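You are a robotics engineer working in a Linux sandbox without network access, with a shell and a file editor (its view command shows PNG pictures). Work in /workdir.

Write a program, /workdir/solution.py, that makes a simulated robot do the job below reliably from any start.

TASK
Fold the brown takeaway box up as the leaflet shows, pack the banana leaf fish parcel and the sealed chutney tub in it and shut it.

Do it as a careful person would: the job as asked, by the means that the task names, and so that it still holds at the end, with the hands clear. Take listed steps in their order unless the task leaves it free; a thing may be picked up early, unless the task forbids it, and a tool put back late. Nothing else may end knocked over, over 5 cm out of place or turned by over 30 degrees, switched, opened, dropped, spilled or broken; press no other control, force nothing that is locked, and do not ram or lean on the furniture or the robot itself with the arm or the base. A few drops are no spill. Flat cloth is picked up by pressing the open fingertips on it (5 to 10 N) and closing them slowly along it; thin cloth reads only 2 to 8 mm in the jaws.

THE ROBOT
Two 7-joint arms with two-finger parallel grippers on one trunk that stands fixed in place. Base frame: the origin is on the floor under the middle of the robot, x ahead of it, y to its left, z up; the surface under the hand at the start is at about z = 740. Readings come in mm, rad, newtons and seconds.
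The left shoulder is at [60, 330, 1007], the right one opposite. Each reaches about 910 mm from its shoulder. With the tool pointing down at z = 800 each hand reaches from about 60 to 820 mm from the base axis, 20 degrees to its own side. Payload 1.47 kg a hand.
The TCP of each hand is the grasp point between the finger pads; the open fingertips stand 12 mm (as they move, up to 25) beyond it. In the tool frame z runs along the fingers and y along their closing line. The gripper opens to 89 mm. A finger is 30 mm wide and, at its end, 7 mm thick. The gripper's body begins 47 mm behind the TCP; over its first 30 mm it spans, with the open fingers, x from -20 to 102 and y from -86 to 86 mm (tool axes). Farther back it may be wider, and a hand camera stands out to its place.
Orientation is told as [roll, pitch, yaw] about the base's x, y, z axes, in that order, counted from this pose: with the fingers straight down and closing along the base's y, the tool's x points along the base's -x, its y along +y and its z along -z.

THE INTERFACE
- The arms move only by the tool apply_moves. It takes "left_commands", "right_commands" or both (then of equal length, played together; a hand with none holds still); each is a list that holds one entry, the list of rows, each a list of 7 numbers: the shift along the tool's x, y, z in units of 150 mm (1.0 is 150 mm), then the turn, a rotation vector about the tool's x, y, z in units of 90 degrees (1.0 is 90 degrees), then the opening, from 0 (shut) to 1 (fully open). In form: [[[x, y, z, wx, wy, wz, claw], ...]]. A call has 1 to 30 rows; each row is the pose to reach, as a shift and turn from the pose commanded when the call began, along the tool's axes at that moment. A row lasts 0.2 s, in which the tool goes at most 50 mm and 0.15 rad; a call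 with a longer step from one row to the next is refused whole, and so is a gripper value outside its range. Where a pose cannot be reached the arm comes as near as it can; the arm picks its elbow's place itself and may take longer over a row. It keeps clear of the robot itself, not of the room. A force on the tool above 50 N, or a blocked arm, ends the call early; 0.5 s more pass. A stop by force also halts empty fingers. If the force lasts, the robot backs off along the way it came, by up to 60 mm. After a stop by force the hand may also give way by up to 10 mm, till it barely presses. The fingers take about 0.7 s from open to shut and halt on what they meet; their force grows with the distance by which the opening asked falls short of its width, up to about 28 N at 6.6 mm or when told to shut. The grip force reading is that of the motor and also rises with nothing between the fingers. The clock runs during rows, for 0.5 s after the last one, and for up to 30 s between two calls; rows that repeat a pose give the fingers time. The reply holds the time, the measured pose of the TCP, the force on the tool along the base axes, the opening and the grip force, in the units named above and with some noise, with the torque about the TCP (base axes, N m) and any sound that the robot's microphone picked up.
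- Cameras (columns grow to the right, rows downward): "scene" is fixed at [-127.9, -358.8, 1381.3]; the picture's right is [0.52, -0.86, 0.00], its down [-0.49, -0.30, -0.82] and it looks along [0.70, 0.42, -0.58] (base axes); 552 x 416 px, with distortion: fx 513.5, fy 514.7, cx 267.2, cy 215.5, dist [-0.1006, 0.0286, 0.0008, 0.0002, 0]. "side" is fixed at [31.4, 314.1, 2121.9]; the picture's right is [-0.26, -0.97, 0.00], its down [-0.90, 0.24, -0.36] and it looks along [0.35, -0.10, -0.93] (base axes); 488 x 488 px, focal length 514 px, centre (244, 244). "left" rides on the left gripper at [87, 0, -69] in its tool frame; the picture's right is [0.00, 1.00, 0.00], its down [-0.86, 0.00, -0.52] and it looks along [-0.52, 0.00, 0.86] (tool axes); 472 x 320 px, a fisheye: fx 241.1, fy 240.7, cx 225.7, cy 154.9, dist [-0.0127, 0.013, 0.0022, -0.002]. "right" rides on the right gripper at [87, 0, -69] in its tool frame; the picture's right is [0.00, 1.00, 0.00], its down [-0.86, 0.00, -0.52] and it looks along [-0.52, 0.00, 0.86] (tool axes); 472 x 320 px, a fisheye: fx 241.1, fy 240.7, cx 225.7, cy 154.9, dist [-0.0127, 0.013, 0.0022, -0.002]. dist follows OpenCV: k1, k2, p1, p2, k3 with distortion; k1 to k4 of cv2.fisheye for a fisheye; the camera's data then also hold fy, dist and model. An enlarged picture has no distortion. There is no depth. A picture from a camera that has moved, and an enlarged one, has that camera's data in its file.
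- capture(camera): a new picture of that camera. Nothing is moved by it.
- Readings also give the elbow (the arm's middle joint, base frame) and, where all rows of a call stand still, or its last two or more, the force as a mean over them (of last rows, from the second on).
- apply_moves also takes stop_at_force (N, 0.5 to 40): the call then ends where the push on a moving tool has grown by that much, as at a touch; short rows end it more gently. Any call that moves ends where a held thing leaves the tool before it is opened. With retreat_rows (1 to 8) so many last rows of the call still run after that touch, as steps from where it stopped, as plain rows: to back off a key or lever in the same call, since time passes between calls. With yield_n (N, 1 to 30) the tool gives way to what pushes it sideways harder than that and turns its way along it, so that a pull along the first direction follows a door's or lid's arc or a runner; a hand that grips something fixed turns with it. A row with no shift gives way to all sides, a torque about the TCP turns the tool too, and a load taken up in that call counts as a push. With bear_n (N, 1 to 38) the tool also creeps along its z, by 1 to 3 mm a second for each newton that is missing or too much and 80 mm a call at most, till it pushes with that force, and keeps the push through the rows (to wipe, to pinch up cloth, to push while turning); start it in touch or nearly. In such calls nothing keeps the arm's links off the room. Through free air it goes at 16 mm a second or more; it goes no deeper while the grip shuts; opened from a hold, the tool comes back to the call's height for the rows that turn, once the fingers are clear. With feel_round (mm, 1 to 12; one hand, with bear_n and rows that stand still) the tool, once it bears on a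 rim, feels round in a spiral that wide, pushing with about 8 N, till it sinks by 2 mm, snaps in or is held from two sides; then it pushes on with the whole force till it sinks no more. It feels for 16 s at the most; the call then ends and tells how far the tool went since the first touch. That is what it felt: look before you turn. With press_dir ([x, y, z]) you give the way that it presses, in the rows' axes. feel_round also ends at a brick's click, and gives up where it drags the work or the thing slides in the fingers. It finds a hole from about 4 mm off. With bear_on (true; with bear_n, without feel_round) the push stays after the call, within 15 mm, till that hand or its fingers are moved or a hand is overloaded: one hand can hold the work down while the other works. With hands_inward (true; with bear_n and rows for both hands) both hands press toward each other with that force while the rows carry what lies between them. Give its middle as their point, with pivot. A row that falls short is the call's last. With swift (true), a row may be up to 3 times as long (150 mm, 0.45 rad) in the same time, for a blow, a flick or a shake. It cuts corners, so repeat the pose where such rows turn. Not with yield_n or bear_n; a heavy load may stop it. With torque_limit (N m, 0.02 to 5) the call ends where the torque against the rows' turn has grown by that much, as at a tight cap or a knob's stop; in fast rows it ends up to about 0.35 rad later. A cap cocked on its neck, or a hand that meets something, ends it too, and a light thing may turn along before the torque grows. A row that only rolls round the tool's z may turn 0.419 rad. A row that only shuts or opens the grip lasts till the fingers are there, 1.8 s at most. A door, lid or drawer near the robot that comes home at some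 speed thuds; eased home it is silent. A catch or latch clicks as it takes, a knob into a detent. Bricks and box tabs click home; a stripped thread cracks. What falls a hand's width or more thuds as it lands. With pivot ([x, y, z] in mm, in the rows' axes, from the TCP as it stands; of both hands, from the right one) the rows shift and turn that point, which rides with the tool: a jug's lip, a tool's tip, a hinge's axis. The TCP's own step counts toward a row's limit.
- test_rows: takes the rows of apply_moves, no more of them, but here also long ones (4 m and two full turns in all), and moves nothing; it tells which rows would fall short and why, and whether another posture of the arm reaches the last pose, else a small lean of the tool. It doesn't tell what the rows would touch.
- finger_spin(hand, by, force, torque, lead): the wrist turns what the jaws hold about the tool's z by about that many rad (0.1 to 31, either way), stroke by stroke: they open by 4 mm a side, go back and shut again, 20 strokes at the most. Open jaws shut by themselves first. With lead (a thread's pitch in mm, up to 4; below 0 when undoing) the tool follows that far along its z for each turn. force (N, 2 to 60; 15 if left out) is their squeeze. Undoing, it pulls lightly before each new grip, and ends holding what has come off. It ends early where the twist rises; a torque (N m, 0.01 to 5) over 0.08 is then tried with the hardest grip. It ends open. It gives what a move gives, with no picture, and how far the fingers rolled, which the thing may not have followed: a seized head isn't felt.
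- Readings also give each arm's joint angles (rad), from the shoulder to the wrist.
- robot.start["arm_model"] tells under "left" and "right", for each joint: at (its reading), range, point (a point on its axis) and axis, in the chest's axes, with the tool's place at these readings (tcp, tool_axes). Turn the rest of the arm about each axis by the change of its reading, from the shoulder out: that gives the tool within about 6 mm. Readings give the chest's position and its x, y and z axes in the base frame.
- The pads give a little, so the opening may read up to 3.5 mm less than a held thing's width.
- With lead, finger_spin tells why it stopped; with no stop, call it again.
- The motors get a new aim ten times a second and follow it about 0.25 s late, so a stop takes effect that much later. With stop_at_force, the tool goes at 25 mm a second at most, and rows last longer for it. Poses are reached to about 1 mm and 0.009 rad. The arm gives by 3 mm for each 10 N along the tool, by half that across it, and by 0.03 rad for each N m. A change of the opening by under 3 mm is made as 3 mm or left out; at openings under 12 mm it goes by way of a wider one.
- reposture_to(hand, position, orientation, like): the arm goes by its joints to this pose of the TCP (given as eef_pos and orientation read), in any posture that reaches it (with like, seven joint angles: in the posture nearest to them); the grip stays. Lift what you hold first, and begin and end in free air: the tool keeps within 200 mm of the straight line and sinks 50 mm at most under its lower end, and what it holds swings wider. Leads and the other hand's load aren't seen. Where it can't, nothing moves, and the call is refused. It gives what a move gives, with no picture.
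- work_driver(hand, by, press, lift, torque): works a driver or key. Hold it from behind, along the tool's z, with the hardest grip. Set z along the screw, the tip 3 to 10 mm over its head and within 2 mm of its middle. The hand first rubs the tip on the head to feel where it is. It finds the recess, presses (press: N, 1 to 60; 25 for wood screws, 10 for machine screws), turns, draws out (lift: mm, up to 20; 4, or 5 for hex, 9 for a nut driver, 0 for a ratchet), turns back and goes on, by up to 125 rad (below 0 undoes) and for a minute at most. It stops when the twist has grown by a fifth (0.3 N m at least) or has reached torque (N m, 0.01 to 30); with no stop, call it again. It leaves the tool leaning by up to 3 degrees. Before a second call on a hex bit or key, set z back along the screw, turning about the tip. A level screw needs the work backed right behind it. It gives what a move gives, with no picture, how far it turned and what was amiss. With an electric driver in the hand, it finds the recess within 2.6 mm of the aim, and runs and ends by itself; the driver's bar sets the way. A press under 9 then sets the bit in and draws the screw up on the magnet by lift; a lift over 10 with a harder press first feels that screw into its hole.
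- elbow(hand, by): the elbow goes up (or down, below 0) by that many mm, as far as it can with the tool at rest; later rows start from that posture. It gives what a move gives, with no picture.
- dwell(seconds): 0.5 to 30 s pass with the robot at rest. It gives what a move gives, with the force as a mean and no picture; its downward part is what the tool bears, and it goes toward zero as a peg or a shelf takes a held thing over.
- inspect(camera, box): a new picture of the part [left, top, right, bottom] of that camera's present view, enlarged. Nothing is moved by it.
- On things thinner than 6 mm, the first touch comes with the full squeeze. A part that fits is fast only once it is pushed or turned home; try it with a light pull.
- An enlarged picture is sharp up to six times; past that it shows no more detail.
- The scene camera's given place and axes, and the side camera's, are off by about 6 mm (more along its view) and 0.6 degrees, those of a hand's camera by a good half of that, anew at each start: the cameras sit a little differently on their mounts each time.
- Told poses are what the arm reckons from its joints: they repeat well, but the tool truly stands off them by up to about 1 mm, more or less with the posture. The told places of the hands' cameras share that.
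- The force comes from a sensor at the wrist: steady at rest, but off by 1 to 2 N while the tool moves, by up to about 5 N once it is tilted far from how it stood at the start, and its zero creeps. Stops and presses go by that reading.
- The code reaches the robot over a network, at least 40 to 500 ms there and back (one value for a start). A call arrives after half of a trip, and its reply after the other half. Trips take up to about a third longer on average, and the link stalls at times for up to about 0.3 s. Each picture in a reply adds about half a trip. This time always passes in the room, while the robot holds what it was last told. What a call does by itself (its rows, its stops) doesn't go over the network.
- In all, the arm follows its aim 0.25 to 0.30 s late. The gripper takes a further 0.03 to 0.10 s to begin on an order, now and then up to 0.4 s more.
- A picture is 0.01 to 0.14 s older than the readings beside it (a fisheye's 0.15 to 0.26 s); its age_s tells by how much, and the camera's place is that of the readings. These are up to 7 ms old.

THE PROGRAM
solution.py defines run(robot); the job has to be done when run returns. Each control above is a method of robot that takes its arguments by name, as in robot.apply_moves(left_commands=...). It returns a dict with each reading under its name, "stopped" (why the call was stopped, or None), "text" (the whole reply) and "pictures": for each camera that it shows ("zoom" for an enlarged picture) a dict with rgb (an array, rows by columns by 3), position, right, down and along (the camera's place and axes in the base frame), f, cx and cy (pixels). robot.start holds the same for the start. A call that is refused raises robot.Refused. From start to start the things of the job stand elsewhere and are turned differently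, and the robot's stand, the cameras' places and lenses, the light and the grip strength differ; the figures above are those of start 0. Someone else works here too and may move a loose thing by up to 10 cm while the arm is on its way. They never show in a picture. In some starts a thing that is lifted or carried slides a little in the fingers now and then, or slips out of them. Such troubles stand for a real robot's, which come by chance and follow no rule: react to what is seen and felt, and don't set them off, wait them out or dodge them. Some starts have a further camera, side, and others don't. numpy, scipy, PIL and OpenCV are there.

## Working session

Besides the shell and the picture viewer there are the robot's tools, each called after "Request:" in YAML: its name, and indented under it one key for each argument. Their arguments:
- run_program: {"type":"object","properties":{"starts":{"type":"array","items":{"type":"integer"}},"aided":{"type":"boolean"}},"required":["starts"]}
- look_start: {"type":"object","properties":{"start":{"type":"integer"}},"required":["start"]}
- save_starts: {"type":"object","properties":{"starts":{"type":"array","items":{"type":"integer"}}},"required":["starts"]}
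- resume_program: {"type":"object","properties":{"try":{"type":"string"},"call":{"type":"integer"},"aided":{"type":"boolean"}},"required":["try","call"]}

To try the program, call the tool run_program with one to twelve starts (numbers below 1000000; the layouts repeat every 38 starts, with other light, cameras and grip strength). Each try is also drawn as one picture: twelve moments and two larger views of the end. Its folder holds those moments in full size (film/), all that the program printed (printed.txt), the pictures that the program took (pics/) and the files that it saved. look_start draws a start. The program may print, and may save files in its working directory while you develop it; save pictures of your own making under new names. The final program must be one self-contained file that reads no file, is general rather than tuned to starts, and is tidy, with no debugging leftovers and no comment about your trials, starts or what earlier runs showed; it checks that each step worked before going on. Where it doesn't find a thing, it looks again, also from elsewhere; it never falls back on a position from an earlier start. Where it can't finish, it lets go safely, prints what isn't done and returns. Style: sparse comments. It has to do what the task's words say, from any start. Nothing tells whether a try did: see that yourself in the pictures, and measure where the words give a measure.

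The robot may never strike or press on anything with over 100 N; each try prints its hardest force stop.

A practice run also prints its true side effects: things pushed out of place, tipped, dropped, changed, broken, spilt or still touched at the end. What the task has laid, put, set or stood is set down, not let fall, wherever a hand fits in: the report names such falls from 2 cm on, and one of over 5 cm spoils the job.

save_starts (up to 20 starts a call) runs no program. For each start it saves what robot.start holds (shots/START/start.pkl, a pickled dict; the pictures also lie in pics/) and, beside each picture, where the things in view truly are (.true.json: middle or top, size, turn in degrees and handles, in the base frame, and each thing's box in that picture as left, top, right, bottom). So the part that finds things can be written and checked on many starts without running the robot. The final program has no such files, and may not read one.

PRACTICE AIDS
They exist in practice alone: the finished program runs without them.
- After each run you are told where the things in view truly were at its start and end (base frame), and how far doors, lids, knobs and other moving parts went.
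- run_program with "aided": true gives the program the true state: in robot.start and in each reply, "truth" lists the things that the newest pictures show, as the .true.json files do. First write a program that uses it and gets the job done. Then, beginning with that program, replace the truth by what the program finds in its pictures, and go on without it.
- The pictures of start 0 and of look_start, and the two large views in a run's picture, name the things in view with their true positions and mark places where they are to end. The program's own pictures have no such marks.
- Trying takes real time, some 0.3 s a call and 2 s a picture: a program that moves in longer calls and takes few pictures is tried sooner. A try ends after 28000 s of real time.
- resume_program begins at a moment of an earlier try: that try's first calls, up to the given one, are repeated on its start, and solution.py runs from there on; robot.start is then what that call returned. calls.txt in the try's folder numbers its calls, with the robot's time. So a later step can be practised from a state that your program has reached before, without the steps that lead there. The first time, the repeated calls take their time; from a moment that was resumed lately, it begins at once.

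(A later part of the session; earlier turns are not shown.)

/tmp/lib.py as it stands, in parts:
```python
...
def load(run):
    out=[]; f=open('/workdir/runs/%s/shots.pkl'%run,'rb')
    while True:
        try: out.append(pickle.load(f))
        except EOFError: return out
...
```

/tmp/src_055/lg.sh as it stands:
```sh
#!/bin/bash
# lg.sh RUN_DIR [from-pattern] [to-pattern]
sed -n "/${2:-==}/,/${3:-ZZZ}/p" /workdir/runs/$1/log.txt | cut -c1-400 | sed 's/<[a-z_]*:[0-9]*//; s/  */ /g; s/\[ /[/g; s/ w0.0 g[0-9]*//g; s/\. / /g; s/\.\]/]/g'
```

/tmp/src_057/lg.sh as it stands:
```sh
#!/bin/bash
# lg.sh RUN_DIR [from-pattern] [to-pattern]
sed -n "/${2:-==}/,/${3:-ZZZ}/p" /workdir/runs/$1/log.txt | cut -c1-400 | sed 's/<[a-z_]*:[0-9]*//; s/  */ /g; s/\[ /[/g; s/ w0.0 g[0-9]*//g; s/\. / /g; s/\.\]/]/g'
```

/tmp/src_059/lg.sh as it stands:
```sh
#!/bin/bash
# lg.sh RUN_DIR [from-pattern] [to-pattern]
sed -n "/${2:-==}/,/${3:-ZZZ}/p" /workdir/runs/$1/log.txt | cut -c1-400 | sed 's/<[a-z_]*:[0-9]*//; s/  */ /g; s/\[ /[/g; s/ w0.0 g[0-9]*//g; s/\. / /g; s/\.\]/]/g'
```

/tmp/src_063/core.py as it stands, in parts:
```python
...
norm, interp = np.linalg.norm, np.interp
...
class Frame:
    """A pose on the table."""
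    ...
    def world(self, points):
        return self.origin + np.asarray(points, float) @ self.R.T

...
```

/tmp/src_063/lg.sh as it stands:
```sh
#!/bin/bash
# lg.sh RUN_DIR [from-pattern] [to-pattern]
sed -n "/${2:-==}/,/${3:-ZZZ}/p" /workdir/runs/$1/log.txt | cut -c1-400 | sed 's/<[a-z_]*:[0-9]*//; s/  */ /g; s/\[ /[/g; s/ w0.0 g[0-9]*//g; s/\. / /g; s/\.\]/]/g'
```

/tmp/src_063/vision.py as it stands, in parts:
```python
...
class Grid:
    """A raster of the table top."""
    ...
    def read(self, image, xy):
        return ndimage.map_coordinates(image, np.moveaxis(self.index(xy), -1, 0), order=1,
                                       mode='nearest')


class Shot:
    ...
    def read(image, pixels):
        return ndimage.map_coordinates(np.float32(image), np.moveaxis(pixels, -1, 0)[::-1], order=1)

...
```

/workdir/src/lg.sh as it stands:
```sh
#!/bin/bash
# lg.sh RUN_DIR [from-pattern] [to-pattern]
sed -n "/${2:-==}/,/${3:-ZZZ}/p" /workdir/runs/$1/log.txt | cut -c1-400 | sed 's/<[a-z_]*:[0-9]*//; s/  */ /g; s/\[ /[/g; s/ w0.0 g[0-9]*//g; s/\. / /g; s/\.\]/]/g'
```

```bash
cd /workdir; src/lg.sh 065_start75 '== flap' | head -90; grep -n 'carry\|fit #' runs/065_start75/log.txt | cut -c1-200 | head -30
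```

```text
== flap t=439.0
 carry [340 100 -82] ('left', 0, -83, -90) edge 250 outline 26 hand 37
 444 arrange:866 L[0.1 -81.9 73.5] F[0.1 -0.1 -0.1] w39.6 g0 R[496.7 -223.5 299.2] F[0.2 -0.2 -0.3] el -0(-0.0,2.2) 232(-0.6,1.9)
 446 pinch:845 L[0.5 -81.9 18.8] F[0.3 -0.2 -0.2] w39.6 g0 
 448 pinch:846 L[0.4 -81.9 18 ] F[0.4 -0.4 -0.3] w9.7 g28 
 453 arrange:868 L[-11.2 -245.3 17.9] F[0.1 -0.4 0.3] w9.7 g28 
 455 unpinch:850 L[0.2 -82.1 79.8] F[0.6 0 0.2] w34.4 g0 
 460 look:802 el -6(0.0,2.5) 232(-0.6,1.9)
 fit #13 [343 100.7 -82 ] sup 79 moved [3 0.7 0 ] err [2 -0.3 -0 ] FW=89 IW=91 LBE=84 LFE=89 LS=89 RBE=84 RFE=89 RS=89 WT=87 
 467 posture right el -5(-0.1,0.4) -42(-0.6,2.0) -> el -6(-0.1,0.4) 20(0.3,2.3)
 469 fold_panel:920 L[-14.1 362.9 68.7] F[0.1 -0.2 -0.1] R[24.5 174.6 69.7] F[0.3 -0.1 -0.3] el -7(-0.1,0.4) 26(0.2,2.3)
 471 hold:829 R[24.7 175.3 3.1] F[1 -1.7 3.4] 
 473 hold:836 R[24.4 175.7 2.7] F[0.6 0.3 22.4] 
 474 hold:836 R[24.4 175.7 2.6] F[-0.8 -5.3 33.6] 
 476 touch_down:821 L[-14.1 362.5 0.3] F[-0.7 -1.7 4 ] R[24.4 175.7 2.6] F[-0.9 -5.1 33.5] 
 479 bend:903 L[-14.7 355.5 0.8] F[-0.8 17.9 6.4] R[24.4 175.7 2.6] F[-0.5 -5.6 34.1] 
 485 bend:906 L[-14.2 364.4 10.1] F[0.3 -0.3 1.1] R[24.4 174.6 2.6] F[0.2 -7.9 34.8] 
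 488 bend:911 L[-13.8 306.1 34.4] F[0.1 2.8 2.1] R[24.4 174.6 2.6] F[0.3 -7.7 34.8] 
 492 wait L[-13.7 305.9 34.2] F[-0.1 2.4 2.2] R[24.4 174.7 2.6] F[0.2 -7.6 34.7]
 494 bend:914 L[-14.6 345.8 15.3] F[0.3 -0.3 0 ] R[24.4 174.7 2.6] F[0.2 -7.7 35 ] 
 496 bend:915 L[-14.5 345.2 74.6] F[0.3 -0.6 -0.5] R[24.4 174.7 2.6] F[0.2 -7.4 34.5] 
 497 unhold:842 R[24.2 174.2 9.9] F[0.4 -0.4 0.1] 
 504 look:802 el -6(0.0,2.5) 84(-0.2,1.4)
 fit #14 [341.1 98.7 -81.3] sup 52 moved [-1.9 -2 0.7] err [1.1 -0.3 0.1] FW=89 IW=91 LBE=84 LFE=89 LS=89 RBE=84 RFE=89 RS=89 WT=87 
== left wing t=504.5
 512 fold_panel:920 L[-156.6 231.8 69 ] F[0.4 -0.4 0.1] R[55 232.8 69.9] F[0.4 -0.2 0 ] el -26(-0.4,1.7) 22(0.2,2.2)
 515 hold:829 R[54.8 232.7 3.3] F[1.3 -1.6 3.5] 
 517 hold:836 R[54.7 232.7 2.9] F[-0.2 0.4 20.7] 
 518 hold:836 R[54.7 232.6 2.6] F[6 -1.3 34.7] 
 521 touch_down:821 L[-156.9 231.8 0.2] F[-0.3 -3.7 6.4] R[54.7 232.6 2.6] F[5.8 -1 34.4] 
 523 bend:903 L[-151.1 231.8 0.4] F[-20.8 -1.4 7 ] R[54.6 232.7 2.6] F[6.1 -1.1 34.6] 
 529 bend:906 L[-157.9 231.4 8.9] F[0.5 -0.7 0.1] R[55.9 233.1 2.4] F[7.7 -2.1 35.6] 
 533 bend:911 L[-76.2 231.3 16.3] F[-2.4 0.3 2.6] R[55.8 233.2 2.4] F[7.3 -1.8 34.9] 
 541 wait L[-75 230.8 15.6] F[-1 1.1 2.7] R[55.7 233.2 2.4] F[6.9 -1.8 34.9]
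 544 bend:914 L[-115.5 232.4 34.4] F[0.2 -0.2 0.3] R[55.7 233.2 2.4] F[7 -1.6 35 ] 
 545 bend:915 L[-115.5 232.7 94.3] F[0.1 -0.4 0.2] R[55.6 233.2 2.4] F[7.2 -1.8 35.2] 
 546 unhold:842 R[55 233.2 10.7] F[0.2 -0.2 0.1] 
 552 look:802 el -7(-0.0,2.5) 83(-0.2,1.4)
 fit #15 [341.6 97.6 -81.5] sup 44 moved [0.4 -1.2 -0.2] err [1.6 -0.4 -0.1] FW=89 IW=91 LBE=84 LFE=89 LS=89 RBE=84 RFE=89 RS=89 WT=87 
== right wing t=552.3
 558 fold_panel:920 L[-55.2 232.1 70.6] F[0.2 -0.5 0.1] R[158 232.1 70 ] F[0.2 -0.2 0 ] el -23(-0.3,1.9) 15(0.1,2.0)
 561 hold:829 L[-55.1 232.2 3.2] F[-0 -0.7 2.8] 
 562 hold:836 L[-55 232.2 2.7] F[-0.2 -1.3 21.9] 
 564 hold:836 L[-54.7 232.3 2.5] F[-6.4 -1.3 35 ] 
 566 touch_down:821 L[-54.7 232.4 2.6] F[-6.1 -0.2 33.9] R[156.1 235.6 12.8] F[2.6 -5.8 21.4] 
 FAILED no bare table beside the card
 569 back_off:1240 L[-54.6 232.3 2.5] F[-6 -1.1 35 ] R[157.7 232.4 67.6] F[0.2 -0.2 -0.1] 
 571 unhold:842 L[-54.7 231.7 11.2] F[0.3 -0.2 0.4] 
 573 back_off:1240 L[-54.6 231.5 80.8] F[0 -0.5 0.1] 
 580 look:802 el -7(-0.0,2.5) 80(-0.2,1.4)
 fit #16 [341.5 97.3 -81.6] sup 44 moved [-0 -0.3 -0.1] err [1.5 -0.7 -0.2] FW=89 IW=91 LBE=84 LFE=89 LS=89 RBE=84 RFE=89 RS=89 WT=87 
 586 fold_panel:920 L[-56.1 232.3 70.9] F[0.1 -0.3 0.3] R[157.9 232 69.3] F[0 0 0] el -22(-0.3,1.9) 17(0.1,2.0)
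 588 hold:829 L[-55.5 232.9 3.1] F[0.1 -1 2.8] 
 590 hold:836 L[-55.5 232.9 2.7] F[0.3 1.6 19.1] 
 591 hold:836 L[-55.4 233.1 2.5] F[-7.1 -2.4 37.1] 
 !! ['stopped in row 4 (right hand): the force on the tool passed its limit at 50 N (the readings are from after the stop); the commanded pose is now the measured one']
 592 touch_down:821 L[-55.5 232.8 3.2] F[-0.3 -2.6 5.2] R[157.4 232.9 13.2] F[0.1 -0.5 2.7] 
 FAILED stopped in row 4 (right hand): the force on the tool passed its limit at 50 N (the readings are from after the stop); the commanded pose is now the measured one
 595 back_off:1240 L[-55.3 233.2 3 ] F[-0.3 -2.1 4.2] R[157.9 232.6 82.3] F[-0.3 -0.4 -0.2] 
 596 unhold:842 L[-54.4 233.5 12.9] F[0.2 -0.6 0.2] 
 598 back_off:1240 L[-54.8 233.2 82.3] F[0 -0.5 -0.3] 
 604 look:802 el -7(-0.0,2.5) 77(-0.2,1.4)
 fit #17 [341.5 97.5 -81.6] sup 44 moved [-0 0.2 -0 ] err [1.5 -0.5 -0.2] FW=89 IW=91 LBE=84 LFE=89 LS=89 RBE=84 RFE=89 RS=89 WT=87 
 611 fold_panel:920 L[-54.3 232.3 72 ] F[0.1 -0.3 0 ] R[157.9 232.8 70.2] F[-0 -0.2 -0.1] el -25(-0.3,1.9) 18(0.2,2.0)
 614 hold:829 L[-53.6 232.4 4 ] F[-0.2 -0.5 -0.1] 
 616 hold:836 L[-53.7 232.4 2.8] F[-0.3 0.3 20.5] 
 617 hold:836 L[-53.7 232.3 2.6] F[-5.7 -0.1 35 ] 
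 619 touch_down:821 L[-53.6 232.3 2.6] F[-5.6 0.9 33.7] R[157.5 235.6 13 ] F[2.9 -6 21.8] 
 FAILED no bare table beside the card
11:  fit #4 [ 477.5  154.8 -105.8] sup 226 moved [ 1.5  4.8 -1.8] err [ 1.5 -0.2 -0.1]  [ 1.2 -1.3 -3.2  0.1 -0.1  0.2]
27:  fit #5 [ 478.5  154.6 -105.6] sup 59 moved [ 0.9 -0.2  0.2] err [ 2.5 -0.4  0.1] RBE=-12 RFE=-12 RS=86 
29:  carry [420.  90. -90.] ('right', 99, 0, 0) edge 250 outline 24 hand 55
36:  fit #6 [420.4  89.2 -90.2] sup 47 moved [ 0.4 -0.8 -0.2] err [ 3.4 -0.8 -0.2] RBE=-12 RFE=-12 RS=86 
50:  fit #7 [420.3  89.7 -90.2] sup 43 moved [-0.1  0.6 -0. ] err [ 3.3 -0.3 -0.2] LBE=-12 LFE=-12 LS=86 RBE=-12 RFE=-12 RS=86 
66:  fit #8 [420.5  89.5 -90.1] sup 43 moved [ 0.1 -0.2  0. ] err [ 3.5  0.5 -0.1] LBE=84 LFE=85 LS=87 RBE=-12 RFE=-12 RS=86 
82:  fit #9 [420.4  89.  -90.1] sup 43 moved [-0.1 -0.5  0. ] err [ 3.4  0.  -0.1] LBE=84 LFE=85 LS=87 RBE=84 RFE=87 RS=87 
84:  carry [500.  80. -90.] ('left', -99, 0, 180) edge 250 outline 23 hand 186
91:  fit #10 [498.4  79.3 -90.4] sup 53 moved [-1.6 -0.7 -0.4] err [2.4 0.3 0.2] LBE=84 LFE=85 LS=87 RBE=84 RFE=87 RS=87 
112:  fit #11 [500.2  79.5 -90.1] sup 35 moved [1.8 0.2 0.3] err [ 3.2  0.5 -0.1] FW=51 IW=29 LBE=84 LFE=85 LS=87 RBE=84 RFE=87 RS=87 WT=57 
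139:  fit #12 [504.1  76.6 -90.1] sup 84 moved [ 3.9 -2.9  0. ] err [ 2.1 -1.4  0.5] FW=89 IW=90 LBE=84 LFE=89 LS=89 RBE=84 RFE=89 RS=89 WT=88 
141:  carry [340. 100. -82.] ('left', 0, -83, -90) edge 250 outline 26 hand 37
148:  fit #13 [343.  100.7 -82. ] sup 79 moved [3.  0.7 0. ] err [ 2.  -0.3 -0. ] FW=89 IW=91 LBE=84 LFE=89 LS=89 RBE=84 RFE=89 RS=89 WT=87 
163:  fit #14 [341.1  98.7 -81.3] sup 52 moved [-1.9 -2.   0.7] err [ 1.1 -0.3  0.1] FW=89 IW=91 LBE=84 LFE=89 LS=89 RBE=84 RFE=89 RS=89 WT=87 
178:  fit #15 [341.6  97.6 -81.5] sup 44 moved [ 0.4 -1.2 -0.2] err [ 1.6 -0.4 -0.1] FW=89 IW=91 LBE=84 LFE=89 LS=89 RBE=84 RFE=89 RS=89 WT=87 
190:  fit #16 [341.5  97.3 -81.6] sup 44 moved [-0.  -0.3 -0.1] err [ 1.5 -0.7 -0.2] FW=89 IW=91 LBE=84 LFE=89 LS=89 RBE=84 RFE=89 RS=89 WT=87 
202:  fit #17 [341.5  97.5 -81.6] sup 44 moved [-0.   0.2 -0. ] err [ 1.5 -0.5 -0.2] FW=89 IW=91 LBE=84 LFE=89 LS=89 RBE=84 RFE=89 RS=89 WT=87 
```

View /workdir/runs/065_start75/film.png

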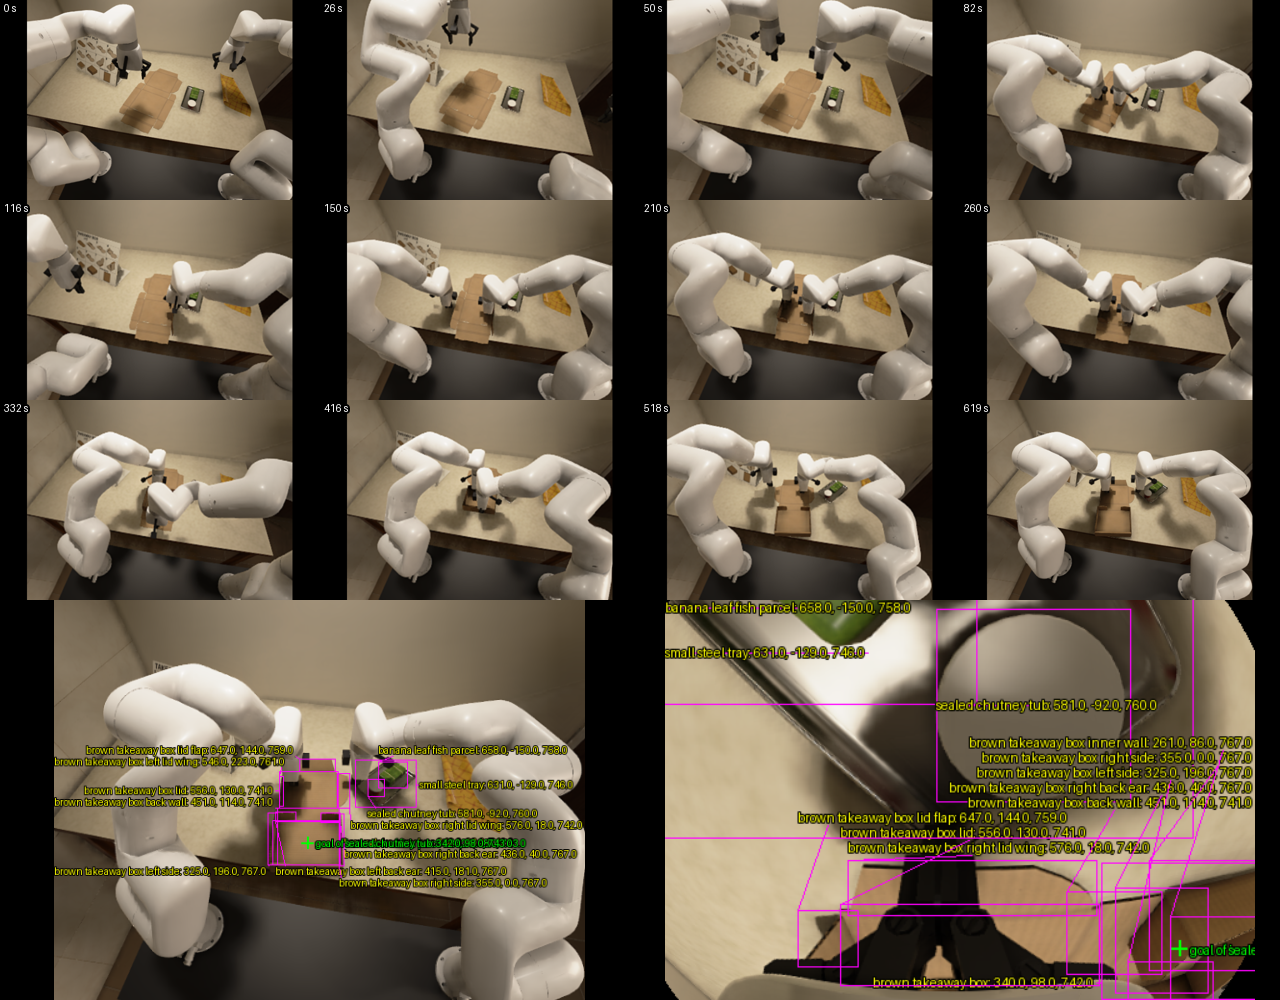

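```bash
cd /workdir; cat /tmp/lib.py | head -40; cat > /tmp/t.py <<'E'
import pickle,sys
f=open('/workdir/runs/%s/shots.pkl'%sys.argv[1],'rb'); i=0
while True:
    try: s=pickle.load(f)
    except EOFError: break
    T=s['T']
    print(i,round(s['t']),s['box'] is not None and s['box'].round(0),[(k.split()[-1],T[k]['centre'][:2],T[k]['yaw']) for k in T if any(w in k for w in ('tray','parcel','tub'))]); i+=1
E
python3 /tmp/t.py 065_start75; src/lg.sh 065_start75 '== front roll' '== flap' | cut -c1-200 | head -70
```

```text
import pickle, sys, numpy as np, cv2, os
src=''.join(open('/workdir/src/'+f).read()+'\n\n' for f in ('core.py','vision.py','room.py','plan.py','steps.py','main.py'))
exec(src)
np.set_printoptions(precision=1,suppress=True,linewidth=200)
def load(run):
    out=[]; f=open('/workdir/runs/%s/shots.pkl'%run,'rb')
    while True:
        try: out.append(pickle.load(f))
        except EOFError: return out
def mk(s,fix=None): return Shot(s['pic'],s['tool'],s['width'],s['fix'] if fix is None else fix)
def tpose(T):
    b=T.get('brown takeaway box')
    if not b: return None
    yaw=b['yaw']
    for n,k in (('lid',0),('back wall',0),('front wall',180)):
        n='brown takeaway box '+n
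        if n in T:
            a=T[n]['axis']; y=np.degrees(np.arctan2(a[1],a[0]))+k; yaw=yaw+wrap(y-yaw); break
    return vec(*b['centre'][:2],yaw)
def draw(shot,frame,edges,k=3,col=(255,0,0),im=None):
    if im is None: im=cv2.resize(shot.camera['rgb'],None,fx=k,fy=k,interpolation=cv2.INTER_CUBIC)
    for a,b,z in edges:
        d=(b-a)/norm(b-a); outside=(frame.local(shot.position)-a)@(d[1],-d[0],0)>0
        run=np.linspace(a,b,12)+(0,0,0 if outside else z)
        for p in shot.project(frame.world(run)): cv2.circle(im,tuple(np.int32((p+.5)*k)),1,col,-1)
    return im
def save(n,im): cv2.imwrite(n,im[...,::-1])
0 23 False [('parcel', [595.0, -138.0], -101.0), ('tub', [501.0, -119.0], -101.0)]
1 28 False [('parcel', [595.0, -138.0], -101.0), ('tub', [501.0, -119.0], -101.0)]
2 32 False [('parcel', [595.0, -138.0], -101.0), ('tub', [501.0, -119.0], -101.0), ('tray', [559.0, -131.0], -101.0)]
3 39 False [('parcel', [595.0, -138.0], -101.0), ('tub', [501.0, -119.0], -101.0), ('tray', [559.0, -131.0], -101.0)]
4 44 False [('parcel', [595.0, -138.0], -101.0), ('tub', [501.0, -119.0], -101.0)]
5 94 [ 478.  155. -106.] [('parcel', [595.0, -138.0], -101.0), ('tub', [501.0, -119.0], -101.0), ('tray', [559.0, -131.0], -101.0)]
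6 127 [420.  90. -90.] [('parcel', [595.0, -138.0], -101.0), ('tub', [501.0, -119.0], -101.0), ('tray', [559.0, -131.0], -101.0)]
7 174 [420.  89. -90.] [('parcel', [595.0, -138.0], -101.0), ('tub', [501.0, -119.0], -101.0), ('tray', [559.0, -131.0], -101.0)]
8 233 [420.  90. -90.] [('parcel', [595.0, -138.0], -101.0), ('tub', [501.0, -119.0], -101.0), ('tray', [559.0, -131.0], -101.0)]
9 293 [420.  89. -90.] [('parcel', [613.0, -115.0], -111.0), ('tub', [522.0, -82.0], -110.0), ('tray', [580.0, -102.0], -111.0)]
10 316 [500.  80. -90.] [('parcel', [653.0, -147.0], -126.0), ('tub', [574.0, -92.0], -126.0), ('tray', [625.0, -127.0], -126.0)]
11 386 [498.  79. -90.] [('parcel', [654.0, -148.0], -127.0), ('tub', [576.0, -92.0], -126.0)]
12 439 [500.  80. -90.] [('parcel', [657.0, -150.0], -128.0), ('tub', [580.0, -93.0], -127.0)]
13 460 [340. 100. -82.] [('parcel', [657.0, -151.0], -128.0), ('tub', [580.0, -93.0], -127.0)]
14 504 [343. 101. -82.] [('parcel', [657.0, -151.0], -128.0), ('tub', [580.0, -93.0], -127.0)]
15 552 [341.  99. -81.] [('parcel', [657.0, -151.0], -128.0), ('tub', [580.0, -93.0], -127.0)]
16 580 [342.  98. -82.] [('parcel', [657.0, -151.0], -128.0), ('tub', [580.0, -93.0], -127.0)]
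17 604 [342.  97. -82.] [('parcel', [657.0, -151.0], -128.0), ('tub', [580.0, -93.0], -127.0)]
== front roll t=292.9
 carry [500 80 -90] ('left', -99, 0, 180) edge 250 outline 23 hand 186
 300 arrange:866 L[-97.7 -1.5 74 ] F[0.2 -0.5 0.4] w40.0 g0 R[509.8 -139.9 300.1] F[0.1 0 0.2] el -0(0.0,0.4) 166(-0.4,1.7)
 301 pinch:845 L[-98 -1.6 18.8] F[0.3 -0.4 0.3] w40.0 g0 
 303 pinch:846 L[-97.9 -1.9 19.1] F[0.4 -0.4 0.2] w2.8 g25 
 308 arrange:868 L[-89.3 78.4 18.3] F[0 -0.7 0.2] w3.2 g25 
 311 unpinch:850 L[-98.5 -1.9 78.5] F[0.2 -0.4 0.1] w34.0 g0 
 316 look:802 el -24(-0.1,2.2) 165(-0.4,1.7)
 fit #10 [498.4 79.3 -90.4] sup 53 moved [-1.6 -0.7 -0.4] err [2.4 0.3 0.2] LBE=84 LFE=85 LS=87 RBE=84 RFE=87 RS=87 
 328 posture right el 3(-0.1,1.9) 118(-1.3,-1.7) -> el 2(-0.1,1.9) -0(0.0,-2.1)
 330 hold_base:971 L[-33.6 48.3 78.3] F[0.1 -0.6 0.1] R[14.3 -215.1 79.9] F[-0.2 0.1 0.3] el -1(-0.1,1.9) 2(0.1,-2.1)
 332 hold:829 L[-35.2 50.7 4.1] F[-0.1 -0 0.9] 
 334 hold:836 L[-35.2 50.4 3.1] F[0.8 0.4 15.1] 
 335 hold:836 L[-35.2 50.5 2.9] F[-0.7 -0.8 27 ] 
 338 touch_down:821 L[-35.2 50.5 2.9] F[-0.4 -0.9 26.8] R[14.5 -215.6 0.2] F[1.7 -1.7 5.2] 
 339 roll_front:990 L[-35.3 50.9 2.9] F[-0.3 0.7 25.6] R[13.7 -208.4 0.4] F[1.8 -17.1 8.7] 
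 342 roll_front:995 L[-35.3 51.9 3.1] F[-0.1 1.5 25.5] R[14.8 -194.6 48.9] F[0.5 -5 0.4] 
 347 wait L[-35.4 51.9 3.1] F[-0.1 1.6 25.5] R[14.8 -194.3 49.1] F[0.6 -4.8 0.4]
 349 roll_front:998 L[-35.4 51.9 3.1] F[-0.2 1.6 25.5] R[14.7 -215.3 3.2] F[-0.3 -0.2 0.3] 
 354 roll_front:999 L[-35.4 52 3.1] F[-0.2 1.8 25.5] R[13.5 -137.3 75.8] F[-0.4 -3.4 1.9] 
 357 roll_front:1003 L[-35.4 52 3.1] F[-0.1 1.5 25.3] R[13.3 -75.6 86.7] F[0.1 -3 0.9] 
 358 roll_front:1003 L[-35.4 52 3.1] F[-0.2 1.6 25.4] R[13.3 -59.9 67.3] F[-0.1 -2.8 2.9] 
 360 roll_front:1003 L[-35.4 52 3.1] F[-0.2 1.9 25.6] R[12.4 -43.5 48.6] F[0.1 -1.9 5.9] 
 361 roll_front:1003 L[-35.4 52 3.1] F[-0.2 1.7 25.2] R[12.7 -37.9 31.1] F[-1.2 1.5 5.1] 
 363 roll_front:1003 L[-35.4 52 3.1] F[-0.2 1.6 25.6] R[13.6 -47.2 19.2] F[-0.8 3.3 4 ] 
 369 wait L[-35.4 51.8 3 ] F[-0.3 1.3 25.6] R[13.4 -47.6 18.7] F[-0.9 2.7 3.4]
 372 roll_front:1007 L[-35.3 51.8 3 ] F[-0.1 1.2 25.6] R[58.8 -94.1 105.4] F[0 0 -0.3] 
 374 unhold:842 L[-34.6 52.1 11.5] F[0.2 -0.4 0 ] 
 386 look:802 el -25(-0.1,2.2) -8(0.0,1.2)
 fit #11 [500.2 79.5 -90.1] sup 35 moved [1.8 0.2 0.3] err [3.2 0.5 -0.1] FW=51 IW=29 LBE=84 LFE=85 LS=87 RBE=84 RFE=87 RS=87 WT=57 
== front wall t=386.1
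 394 posture right el 2(-0.1,1.9) -124(1.3,2.3) -> el 2(-0.1,1.9) -6(0.1,2.7)
 396 hold_base:971 L[-35.6 50.6 80.4] F[0.1 -0.5 -0.2] R[20.9 -92.8 114.2] F[0.2 -0.2 -0.2] w85.5 g0 el -1(-0.1,1.9) -17(-0.2,3.1)
 398 hold:829 L[-36 51.1 4.1] F[-0.2 -0.5 1.4] 
 400 hold:836 L[-36 51.1 3.1] F[0.7 2.2 14.6] 
 401 hold:836 L[-36 51.1 2.8] F[-0.5 -2.1 27 ] 
 402 front_wall:1027 L[-36 51.1 2.8] F[-0.5 -2.1 27.4] R[21.3 -92.3 45.6] F[-0.1 -0.1 -0.4] w85.5 g0 
 407 front_wall:1028 L[-35.9 51.6 2.8] F[-0.4 -1.2 26.7] R[21.4 -68.2 51.1] F[0.1 -3 -1.2] w48.4 g2 
 408 squeeze:1021 L[-36 51.6 2.8] F[-0.4 -1 26.4] R[20.2 -67.1 34.1] F[0.5 -3.7 3.3] w47.6 g2 
 !! ['stopped in row 5 (right hand): the held thing left the tool; the commanded pose is now the measured one']
 411 squeeze:1021 L[-36.1 51.6 3.7] F[-0.5 -0.6 3.3] R[18.8 -73.5 18.2] F[0.1 -1.9 0.3] w34.4 g2 
 412 squeeze:1022 L[-36.3 52.5 3.7] F[-0.8 1 2.3] R[18.4 -71.2 17.1] F[-0.1 -5.1 4.8] w34.9 g4 
 414 squeeze:1021 L[-36.2 52.8 3.6] F[-0.3 0.5 3.5] R[18.5 -75.1 9.2] F[-0.6 -2.5 3.8] w31.2 g3 
 416 squeeze:1021 L[-36.2 53.5 4 ] F[-0.2 1.7 3.4] R[18 -75.4 10.4] F[1.2 -7.5 7.2] w20.9 g24 
 417 squeeze:1021 L[-35.8 53.2 3.7] F[-0.2 1 3.1] R[18.5 -78 10 ] F[-0.6 -2.1 3 ] w10.4 g28 
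 419 squeeze:1021 L[-35 51.5 3.5] F[0.5 -1.4 4.2] R[19.5 -80 9.7] F[-1 2.5 0.3] w9.2 g27 
 421 squeeze:1021 L[-34.4 50.6 3.7] F[1.6 -2.9 5.4] R[19.9 -81.5 9.5] F[-3.3 3.3 -0.2] w9.7 g27 
 422 squeeze:1021 L[-33.8 50.3 4.5] F[1.9 -3.2 6.7] R[19.9 -82.4 9.4] F[-1.1 3.2 3.2] w10.4 g27 
 424 squeeze:1021 L[-34.4 50.7 3.8] F[1 -2.1 4.4] R[20 -82.3 9.4] F[1.2 -0.6 2.9] w9.2 g26 
 427 front_wall:1041 L[-34.6 51 3.8] F[1.1 -1.7 4.4] R[19.8 -82.3 89.7] F[-0 0.3 -0.3] w87.6 g0 
 428 front_wall:1043 L[-34.6 51.1 3.8] F[1 -1.7 4.5] R[20.4 -79.3 58.2] F[0 0 0.1] 
 !! ['heard: click, click']
 431 front_wall:1044 L[-34.7 51.2 3.8] F[0.8 -0.9 3.7] R[19.5 -78.1 52.8] F[7.2 -6.2 19.9] 
 432 front_wall:1045 L[-34.7 51.2 3.8] F[1 -1.3 4.4] R[20 -78.9 70 ] F[0.1 0.1 -0.7] 
 433 unhold:842 L[-35.2 51.3 10.3] F[0.1 -0.4 -0.3] 
 439 look:802 el -26(-0.1,2.2) 232(-0.6,1.9)
 fit #12 [504.1 76.6 -90.1] sup 84 moved [3.9 -2.9 0 ] err [2.1 -1.4 0.5] FW=89 IW=90 LBE=84 LFE=89 LS=89 RBE=84 RFE=89 RS=89 WT=88 
== flap t=439.0
```

```bash
cd /workdir; cat > /tmp/t2.py <<'E'
import pickle,sys,glob,numpy as np
for d in sorted(glob.glob('/workdir/runs/0*_start*')):
    try: f=open(d+'/shots.pkl','rb')
    except: continue
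    S=[]
    try:
        while True:
            s=pickle.load(f)
            if isinstance(s,list): S+=s
            else: S.append(s)
    except Exception: pass
    last={}; out=[]
    for i,s in enumerate(S):
        if 'T' not in s: continue
        for k,t in s['T'].items():
            if k.startswith('brown') or 'centre' not in t: continue
            p=np.array(t['centre'][:2],float)
            if k in last and np.linalg.norm(p-last[k][0])>6:
                b=s['T'].get('brown takeaway box')
                inside=b and np.linalg.norm(p-b['centre'][:2])<85
                if not inside: out.append('%s #%d-%d t=%d n=%d d=%s dyaw=%s'%(k.split()[-1],last[k][1],i,s.get('t',0),len(s['done']),p-last[k][0],round(t.get('yaw',0)-last[k][2])))
            last[k]=(p,i,t.get('yaw',0))
    print(d.split('/')[-1],len(S),out) if out else None
    n=globals().get('n',0)+1
print(n)
E
python3 /tmp/t2.py | cut -c1-420
```

```text
056_start1 10 ['parcel #8-9 t=106 n=0 d=[11.  1.] dyaw=0']
059_start60 31 ['parcel #8-9 t=280 n=4 d=[-7. -1.] dyaw=2']
062_start51 36 ['tub #26-27 t=784 n=10 d=[-57.  -7.] dyaw=3']
063_start62 36 ['tub #27-28 t=795 n=10 d=[-12. -28.] dyaw=1']
065_start73 36 ['tub #27-28 t=794 n=10 d=[66. 23.] dyaw=1', 'tub #28-29 t=805 n=10 d=[10.  4.] dyaw=0']
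065_start75 18 ['parcel #8-9 t=292 n=4 d=[18. 23.] dyaw=-10', 'tub #8-9 t=292 n=4 d=[21. 37.] dyaw=-9', 'tray #8-9 t=292 n=4 d=[21. 29.] dyaw=-10', 'parcel #9-10 t=316 n=4 d=[ 40. -32.] dyaw=-15', 'tub #9-10 t=316 n=4 d=[ 52. -10.] dyaw=-16', 'tray #9-10 t=316 n=4 d=[ 45. -25.] dyaw=-15']
67
```

```bash
cd /workdir; src/lg.sh 065_start75 '== left ears' '== front roll' | cut -c1-200; src/lg.sh 065_start67 '== flap' '== left wing' | cut -c1-200 | head -24;  src/lg.sh 065_start100 '== first side' '== second' | cut -c1-200 | sed -n 10,24p
```

```text
== left ears t=173.7
 179 posture left el -20(0.1,1.9) 11(0.5,2.4) -> el -3(0.0,1.9) 11(0.5,2.4)
 180 ears:951 L[-140.9 -96.3 79.9] F[-0.2 0.1 -0.1] R[62.4 0.7 69.3] F[0.3 -0.2 0.3] el -3(0.0,1.9) 34(0.4,2.5)
 183 hold:829 R[62.1 0.9 3.2] F[1.5 -1.4 5 ] 
 184 hold:836 R[62 0.9 3 ] F[-1.7 0.8 16.6] 
 185 hold:836 R[62.1 1 2.8] F[0.7 -1.7 28.9] 
 191 ears:956 L[-62.4 -62.7 16.8] F[0.3 -0.7 -0.1] R[62.1 0.9 2.8] F[0.8 -1.6 29.2] 
 199 wait L[-62.3 -62.7 16.8] F[0.4 -0.8 -0.2] R[62 1 2.8] F[0.6 -1.5 29.1]
 202 ears:961 L[-71.1 -107.4 79.7] F[-0 0.1 -0.4] R[62 1 2.8] F[0.7 -1.4 28.9] 
 210 ears:956 L[-63.1 60.2 16 ] F[0.5 0.3 0 ] R[62 1.1 2.8] F[0.5 -1.4 29 ] 
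 219 wait L[-63.1 60.2 16 ] F[0.5 0.3 -0.1] R[62 1.1 2.8] F[0.5 -1.3 29 ]
 221 ears:961 L[-71.4 105.9 78.6] F[0.1 0.1 0.1] R[62 1.1 2.8] F[0.7 -1.4 29.2] 
 225 ears:964 L[-128.9 -0.9 28.8] F[0.6 -0.7 0.2] R[62 1.1 2.8] F[1.1 -1.5 29.5] 
 227 unhold:842 R[63.5 1.3 10.2] F[0.2 -0.1 0 ] 
 233 look:802 el -1(0.2,2.3) 93(-0.3,1.4)
 fit #8 [420.5 89.5 -90.1] sup 43 moved [0.1 -0.2 0 ] err [3.5 0.5 -0.1] LBE=84 LFE=85 LS=87 RBE=-12 RFE=-12 RS=86 
== right ears t=233.1
 239 posture right el -8(0.1,2.0) -57(0.5,2.2) -> el -8(0.1,2.0) -2(0.0,2.4)
 241 ears:951 L[-60.9 -1.2 69.4] F[0.4 0 0.6] R[142.9 -96.1 80.4] F[-0.2 -0.2 0.7] el -0(0.1,2.0) -1(0.1,2.4)
 243 hold:829 L[-61 -1.2 3.4] F[-0.6 -1.8 5.1] 
 245 hold:836 L[-61 -1.1 3.2] F[-0.3 1 15.8] 
 246 hold:836 L[-61 -1.2 3.1] F[-0.8 -1.5 29.8] 
 251 ears:956 L[-61 -1.2 3.1] F[-0.7 -1.8 29.8] R[65 -61.6 17.1] F[-0.5 -0.8 0.6] 
 260 wait L[-60.9 -1.1 3.1] F[-0.4 -1.5 29.7] R[64.9 -61.8 17.1] F[-0.3 -0.8 0.6]
 263 ears:961 L[-60.9 -1.1 3.1] F[-0.6 -1.5 30 ] R[72.6 -107.5 79.2] F[0.1 -0.3 0.1] 
 271 ears:956 L[-60.9 -1.1 3.1] F[-0.3 -1.4 29.7] R[64.2 60 16.5] F[-0.3 0.6 0.3] 
 279 wait L[-60.9 -1.1 3.1] F[-0.4 -1.4 29.6] R[64.2 59.9 16.5] F[-0.3 0.5 0.2]
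 282 ears:961 L[-60.9 -1.1 3.1] F[-0.3 -1.6 30.3] R[72.2 105.9 78.8] F[0.2 -0.1 0.4] 
 286 ears:964 L[-60.9 -1 3.1] F[-0.5 -1.6 30.5] R[129.9 -0.1 29.9] F[-0.2 -0.1 0.3] 
 287 unhold:842 L[-60.1 -2.8 10.4] F[0.1 -0.2 0.1] 
 293 look:802 el -1(0.2,2.3) 165(-0.4,1.7)
 fit #9 [420.4 89 -90.1] sup 43 moved [-0.1 -0.5 0 ] err [3.4 0 -0.1] LBE=84 LFE=85 LS=87 RBE=84 RFE=87 RS=87 
== front roll t=292.9
== flap t=430.8
 carry [360 80 -82] ('left', 0, -83, -90) edge 298 outline 22 hand 37
 435 arrange:866 L[0.1 -83.2 76 ] F[0.5 -0.1 0 ] w40.0 g0 R[511.5 -269.9 301.2] F[0.5 -0.5 -0.3] el -6(-0.1,2.1) 171(-0.5,1.7)
 436 pinch:845 L[0.1 -83.1 20.7] F[0.3 0.1 0.5] w40.0 g0 
 438 pinch:846 L[-0.1 -83.4 19.5] F[0.3 0.4 0.1] w9.6 g28 
 444 arrange:868 L[21.1 -271.9 19.8] F[0.2 0.2 0 ] w9.6 g28 
 446 unpinch:850 L[-0.9 -83 80.7] F[0.5 0.5 0 ] w34.4 g0 
 450 look:802 el -12(-0.1,2.5) 170(-0.4,1.7)
 fit #13 [361.2 80.4 -82.1] sup 66 moved [1.2 0.4 -0.1] err [0.2 0.4 -0.1] FW=89 IW=91 LBE=84 LFE=89 LS=89 RBE=84 RFE=89 RS=89 WT=87 
 458 fold_panel:920 L[-14.4 362.3 71.1] F[0.2 -0.3 0.4] R[25.3 174.7 69.8] F[0.2 -0.6 -0.3] el -9(-0.1,0.4) -23(-0.2,2.1)
 460 hold:829 R[25.2 175.2 4.3] F[1.6 -2.7 5.1] 
 462 hold:836 R[25.3 175.1 4 ] F[-0.2 0.7 19.6] 
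 463 hold:836 R[25.3 175.1 3.8] F[-0 -5.1 34.9] 
 466 touch_down:821 L[-14.3 361.6 -0.5] F[0.7 -0.3 0.6] R[25.2 175 3.8] F[-0.8 -5.6 35 ] 
 FAILED no bare table beside the card
 468 back_off:1240 L[-14.6 362.5 69.2] F[1 0.3 -0.2] R[25.2 175.1 3.8] F[-0.7 -5.9 35.2] 
 469 unhold:842 R[26.1 174.2 11.1] F[0.3 -0.7 -0.6] 
 471 back_off:1240 R[26.6 174.1 81.5] F[0.4 -0.9 -0.7] 
 477 look:802 el -14(-0.1,2.5) 173(-0.5,1.7)
 fit #14 [360.9 80.5 -82.1] sup 51 moved [-0.3 0.1 -0.1] err [0.9 1.5 0.4] FW=89 IW=91 LBE=84 LFE=89 LS=89 RBE=84 RFE=89 RS=89 WT=87 
 483 fold_panel:920 L[-14.8 361.4 68.7] F[0.4 -0.2 0.3] R[26 174.6 69.1] F[0.3 -0.6 -0.6] el -11(-0.1,0.4) -23(-0.2,2.1)
 485 hold:829 R[25.5 175.9 4.2] F[0.6 -1.1 4 ] 
 487 hold:836 R[25.6 175.9 3.9] F[-0 0.4 19.6] 
 488 hold:836 R[25.5 175.8 3.7] F[1.1 -7.3 35.9] 
 45 survey:787 el 9(-0.8,2.1) -3(0.0,1.2)
 fit #4 [459.6 185.9 -96.8] sup 229 moved [-0.4 3.9 -0.8] err [-0.4 0.9 0.1] [1 -0.4 -1.9 -0.1 -0.1 0.2]
 52 posture left el 106(-1.0,1.7) 64(0.9,2.8) -> el 1(0.0,1.4) 65(0.9,2.8)
 54 posture right el 1(0.0,1.4) 65(0.9,2.8) -> el 1(0.0,1.4) 16(0.2,2.6)
 56 fold_panel:920 L[-171 -1.2 69.8] F[0.1 0.2 0.1] R[61.8 -0.2 69.5] F[0.2 -1 -0.1] el -0(0.0,1.4) 22(0.2,2.6)
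 59 hold:829 R[61.5 0.8 2.8] F[-0.8 -0.1 2 ] 
 61 hold:836 R[61.6 0.7 2.5] F[-0.1 0.5 21.6] 
 62 hold:836 R[61.5 0.7 2.3] F[6.4 -0.9 35.8] 
 65 touch_down:821 L[-170.7 -1.2 0.1] F[0.1 -0.5 3.3] R[61.5 0.7 2.3] F[6.2 -0.8 35.7] 
 67 bend:903 L[-163 -1.7 0.3] F[-17.9 0.5 4.6] R[61.4 0.8 2.3] F[6.7 -1 36 ] 
 !! ['stopped in row 20 (left hand): the force on the tool passed its limit at 50 N (the readings are from after the stop); the commanded pose is now the measured one']
 72 bend:906 L[-130.7 -2.2 44.2] F[-3 0.5 -1.1] R[62 0.6 3.1] F[2.7 -2.5 6.1] 
 FAILED stopped in row 20 (left hand): the force on the tool passed its limit at 50 N (the readings are from after the stop); the commanded pose is now the measured one
 74 back_off:1240 L[-130.7 -1.2 115.8] F[0.1 0.1 -0.2] R[61.6 0.8 2.6] F[1.7 -1.2 5 ] 
 76 unhold:842 R[61.1 0.4 12.4] F[0.4 -0.6 0.5] 
```

```bash
cd /workdir; cat /tmp/v3.py; cat > /tmp/t3.py <<'E'
exec(open('/tmp/lib.py').read())
import glob
for d in sorted(glob.glob('/workdir/runs/05[79]_*')+glob.glob('/workdir/runs/06[235]_*')):
    try:
        edge,a,t=pickle.load(open(d+'/room.pkl','rb')); f=open(d+'/states.pkl','rb')
        while True:
            st=pickle.load(f)
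            if st['name']=='front roll': break
    except Exception as e: continue
    g=Grid(4); fr=Frame(*st['box'])
    c=[float(g.read(np.float32(a),fr.world([(x,y,0)]))[0]) for x,y in ((142,95),(125,135),(142,-95),(125,-135),(-142,95),(-125,135))]
    if min(c)<32: print(d.split('/')[-1],np.round(c))
E
python3 /tmp/t3.py
```

```text
exec(open('/tmp/lib.py').read())
import glob
# replay the planner on the saved rooms
for run in sorted(glob.glob('/workdir/runs/05[78]_*')):
    edge,a,t=pickle.load(open(run+'/room.pkl','rb')); room=Room.__new__(Room); room.grid=Grid(4); room.edge=edge; room.any=np.float32(a); room.tall=np.float32(t)
    f=open(run+'/states.pkl','rb'); box=Frame(*pickle.load(f)['box']); done={'left side'}; o=[]
    for stage,add in (('ears',['right side']),('front',['front roll','front wall']),('lid',['flap','left wing','right wing','back wall']),('pack',[])):
        fp=shape(done)[0]; g=better_pose(room,box,fp,stage)
        if g is not None:
            grips=[(h,0,-83,OUTWARD[h]) for h in SIDE] if 'front wall' in done else [(h,99*s,0,hd) for h in SIDE for hd in (0,180) for n,s in (('right',1),('left',-1)) if n+' side' in done]
            gr,p=best_path(room,box,fp,g,grips); box=Frame(*g); o.append('%s %s %s%d/%d o%.0f h%.0f'%(stage,g.astype(int),gr[0][0],gr[1],gr[3],outline_slack(room,p,fp).min(),hand_slack(room,p,*gr).min()))
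        done|=set(add)
    print(run[-11:],edge,' | '.join(o))
059_start60 [186. 229.  17.  -5. 144. 160.]
062_start45 [ 27.  52. 149. 170. 196. 203.]
063_start56 [ 29.  46. 175. 135. 220. 187.]
065_start70 [136. 179.  30.  55. 261. 226.]
065_start75 [ -2.  25. 140. 149. 192. 198.]
```

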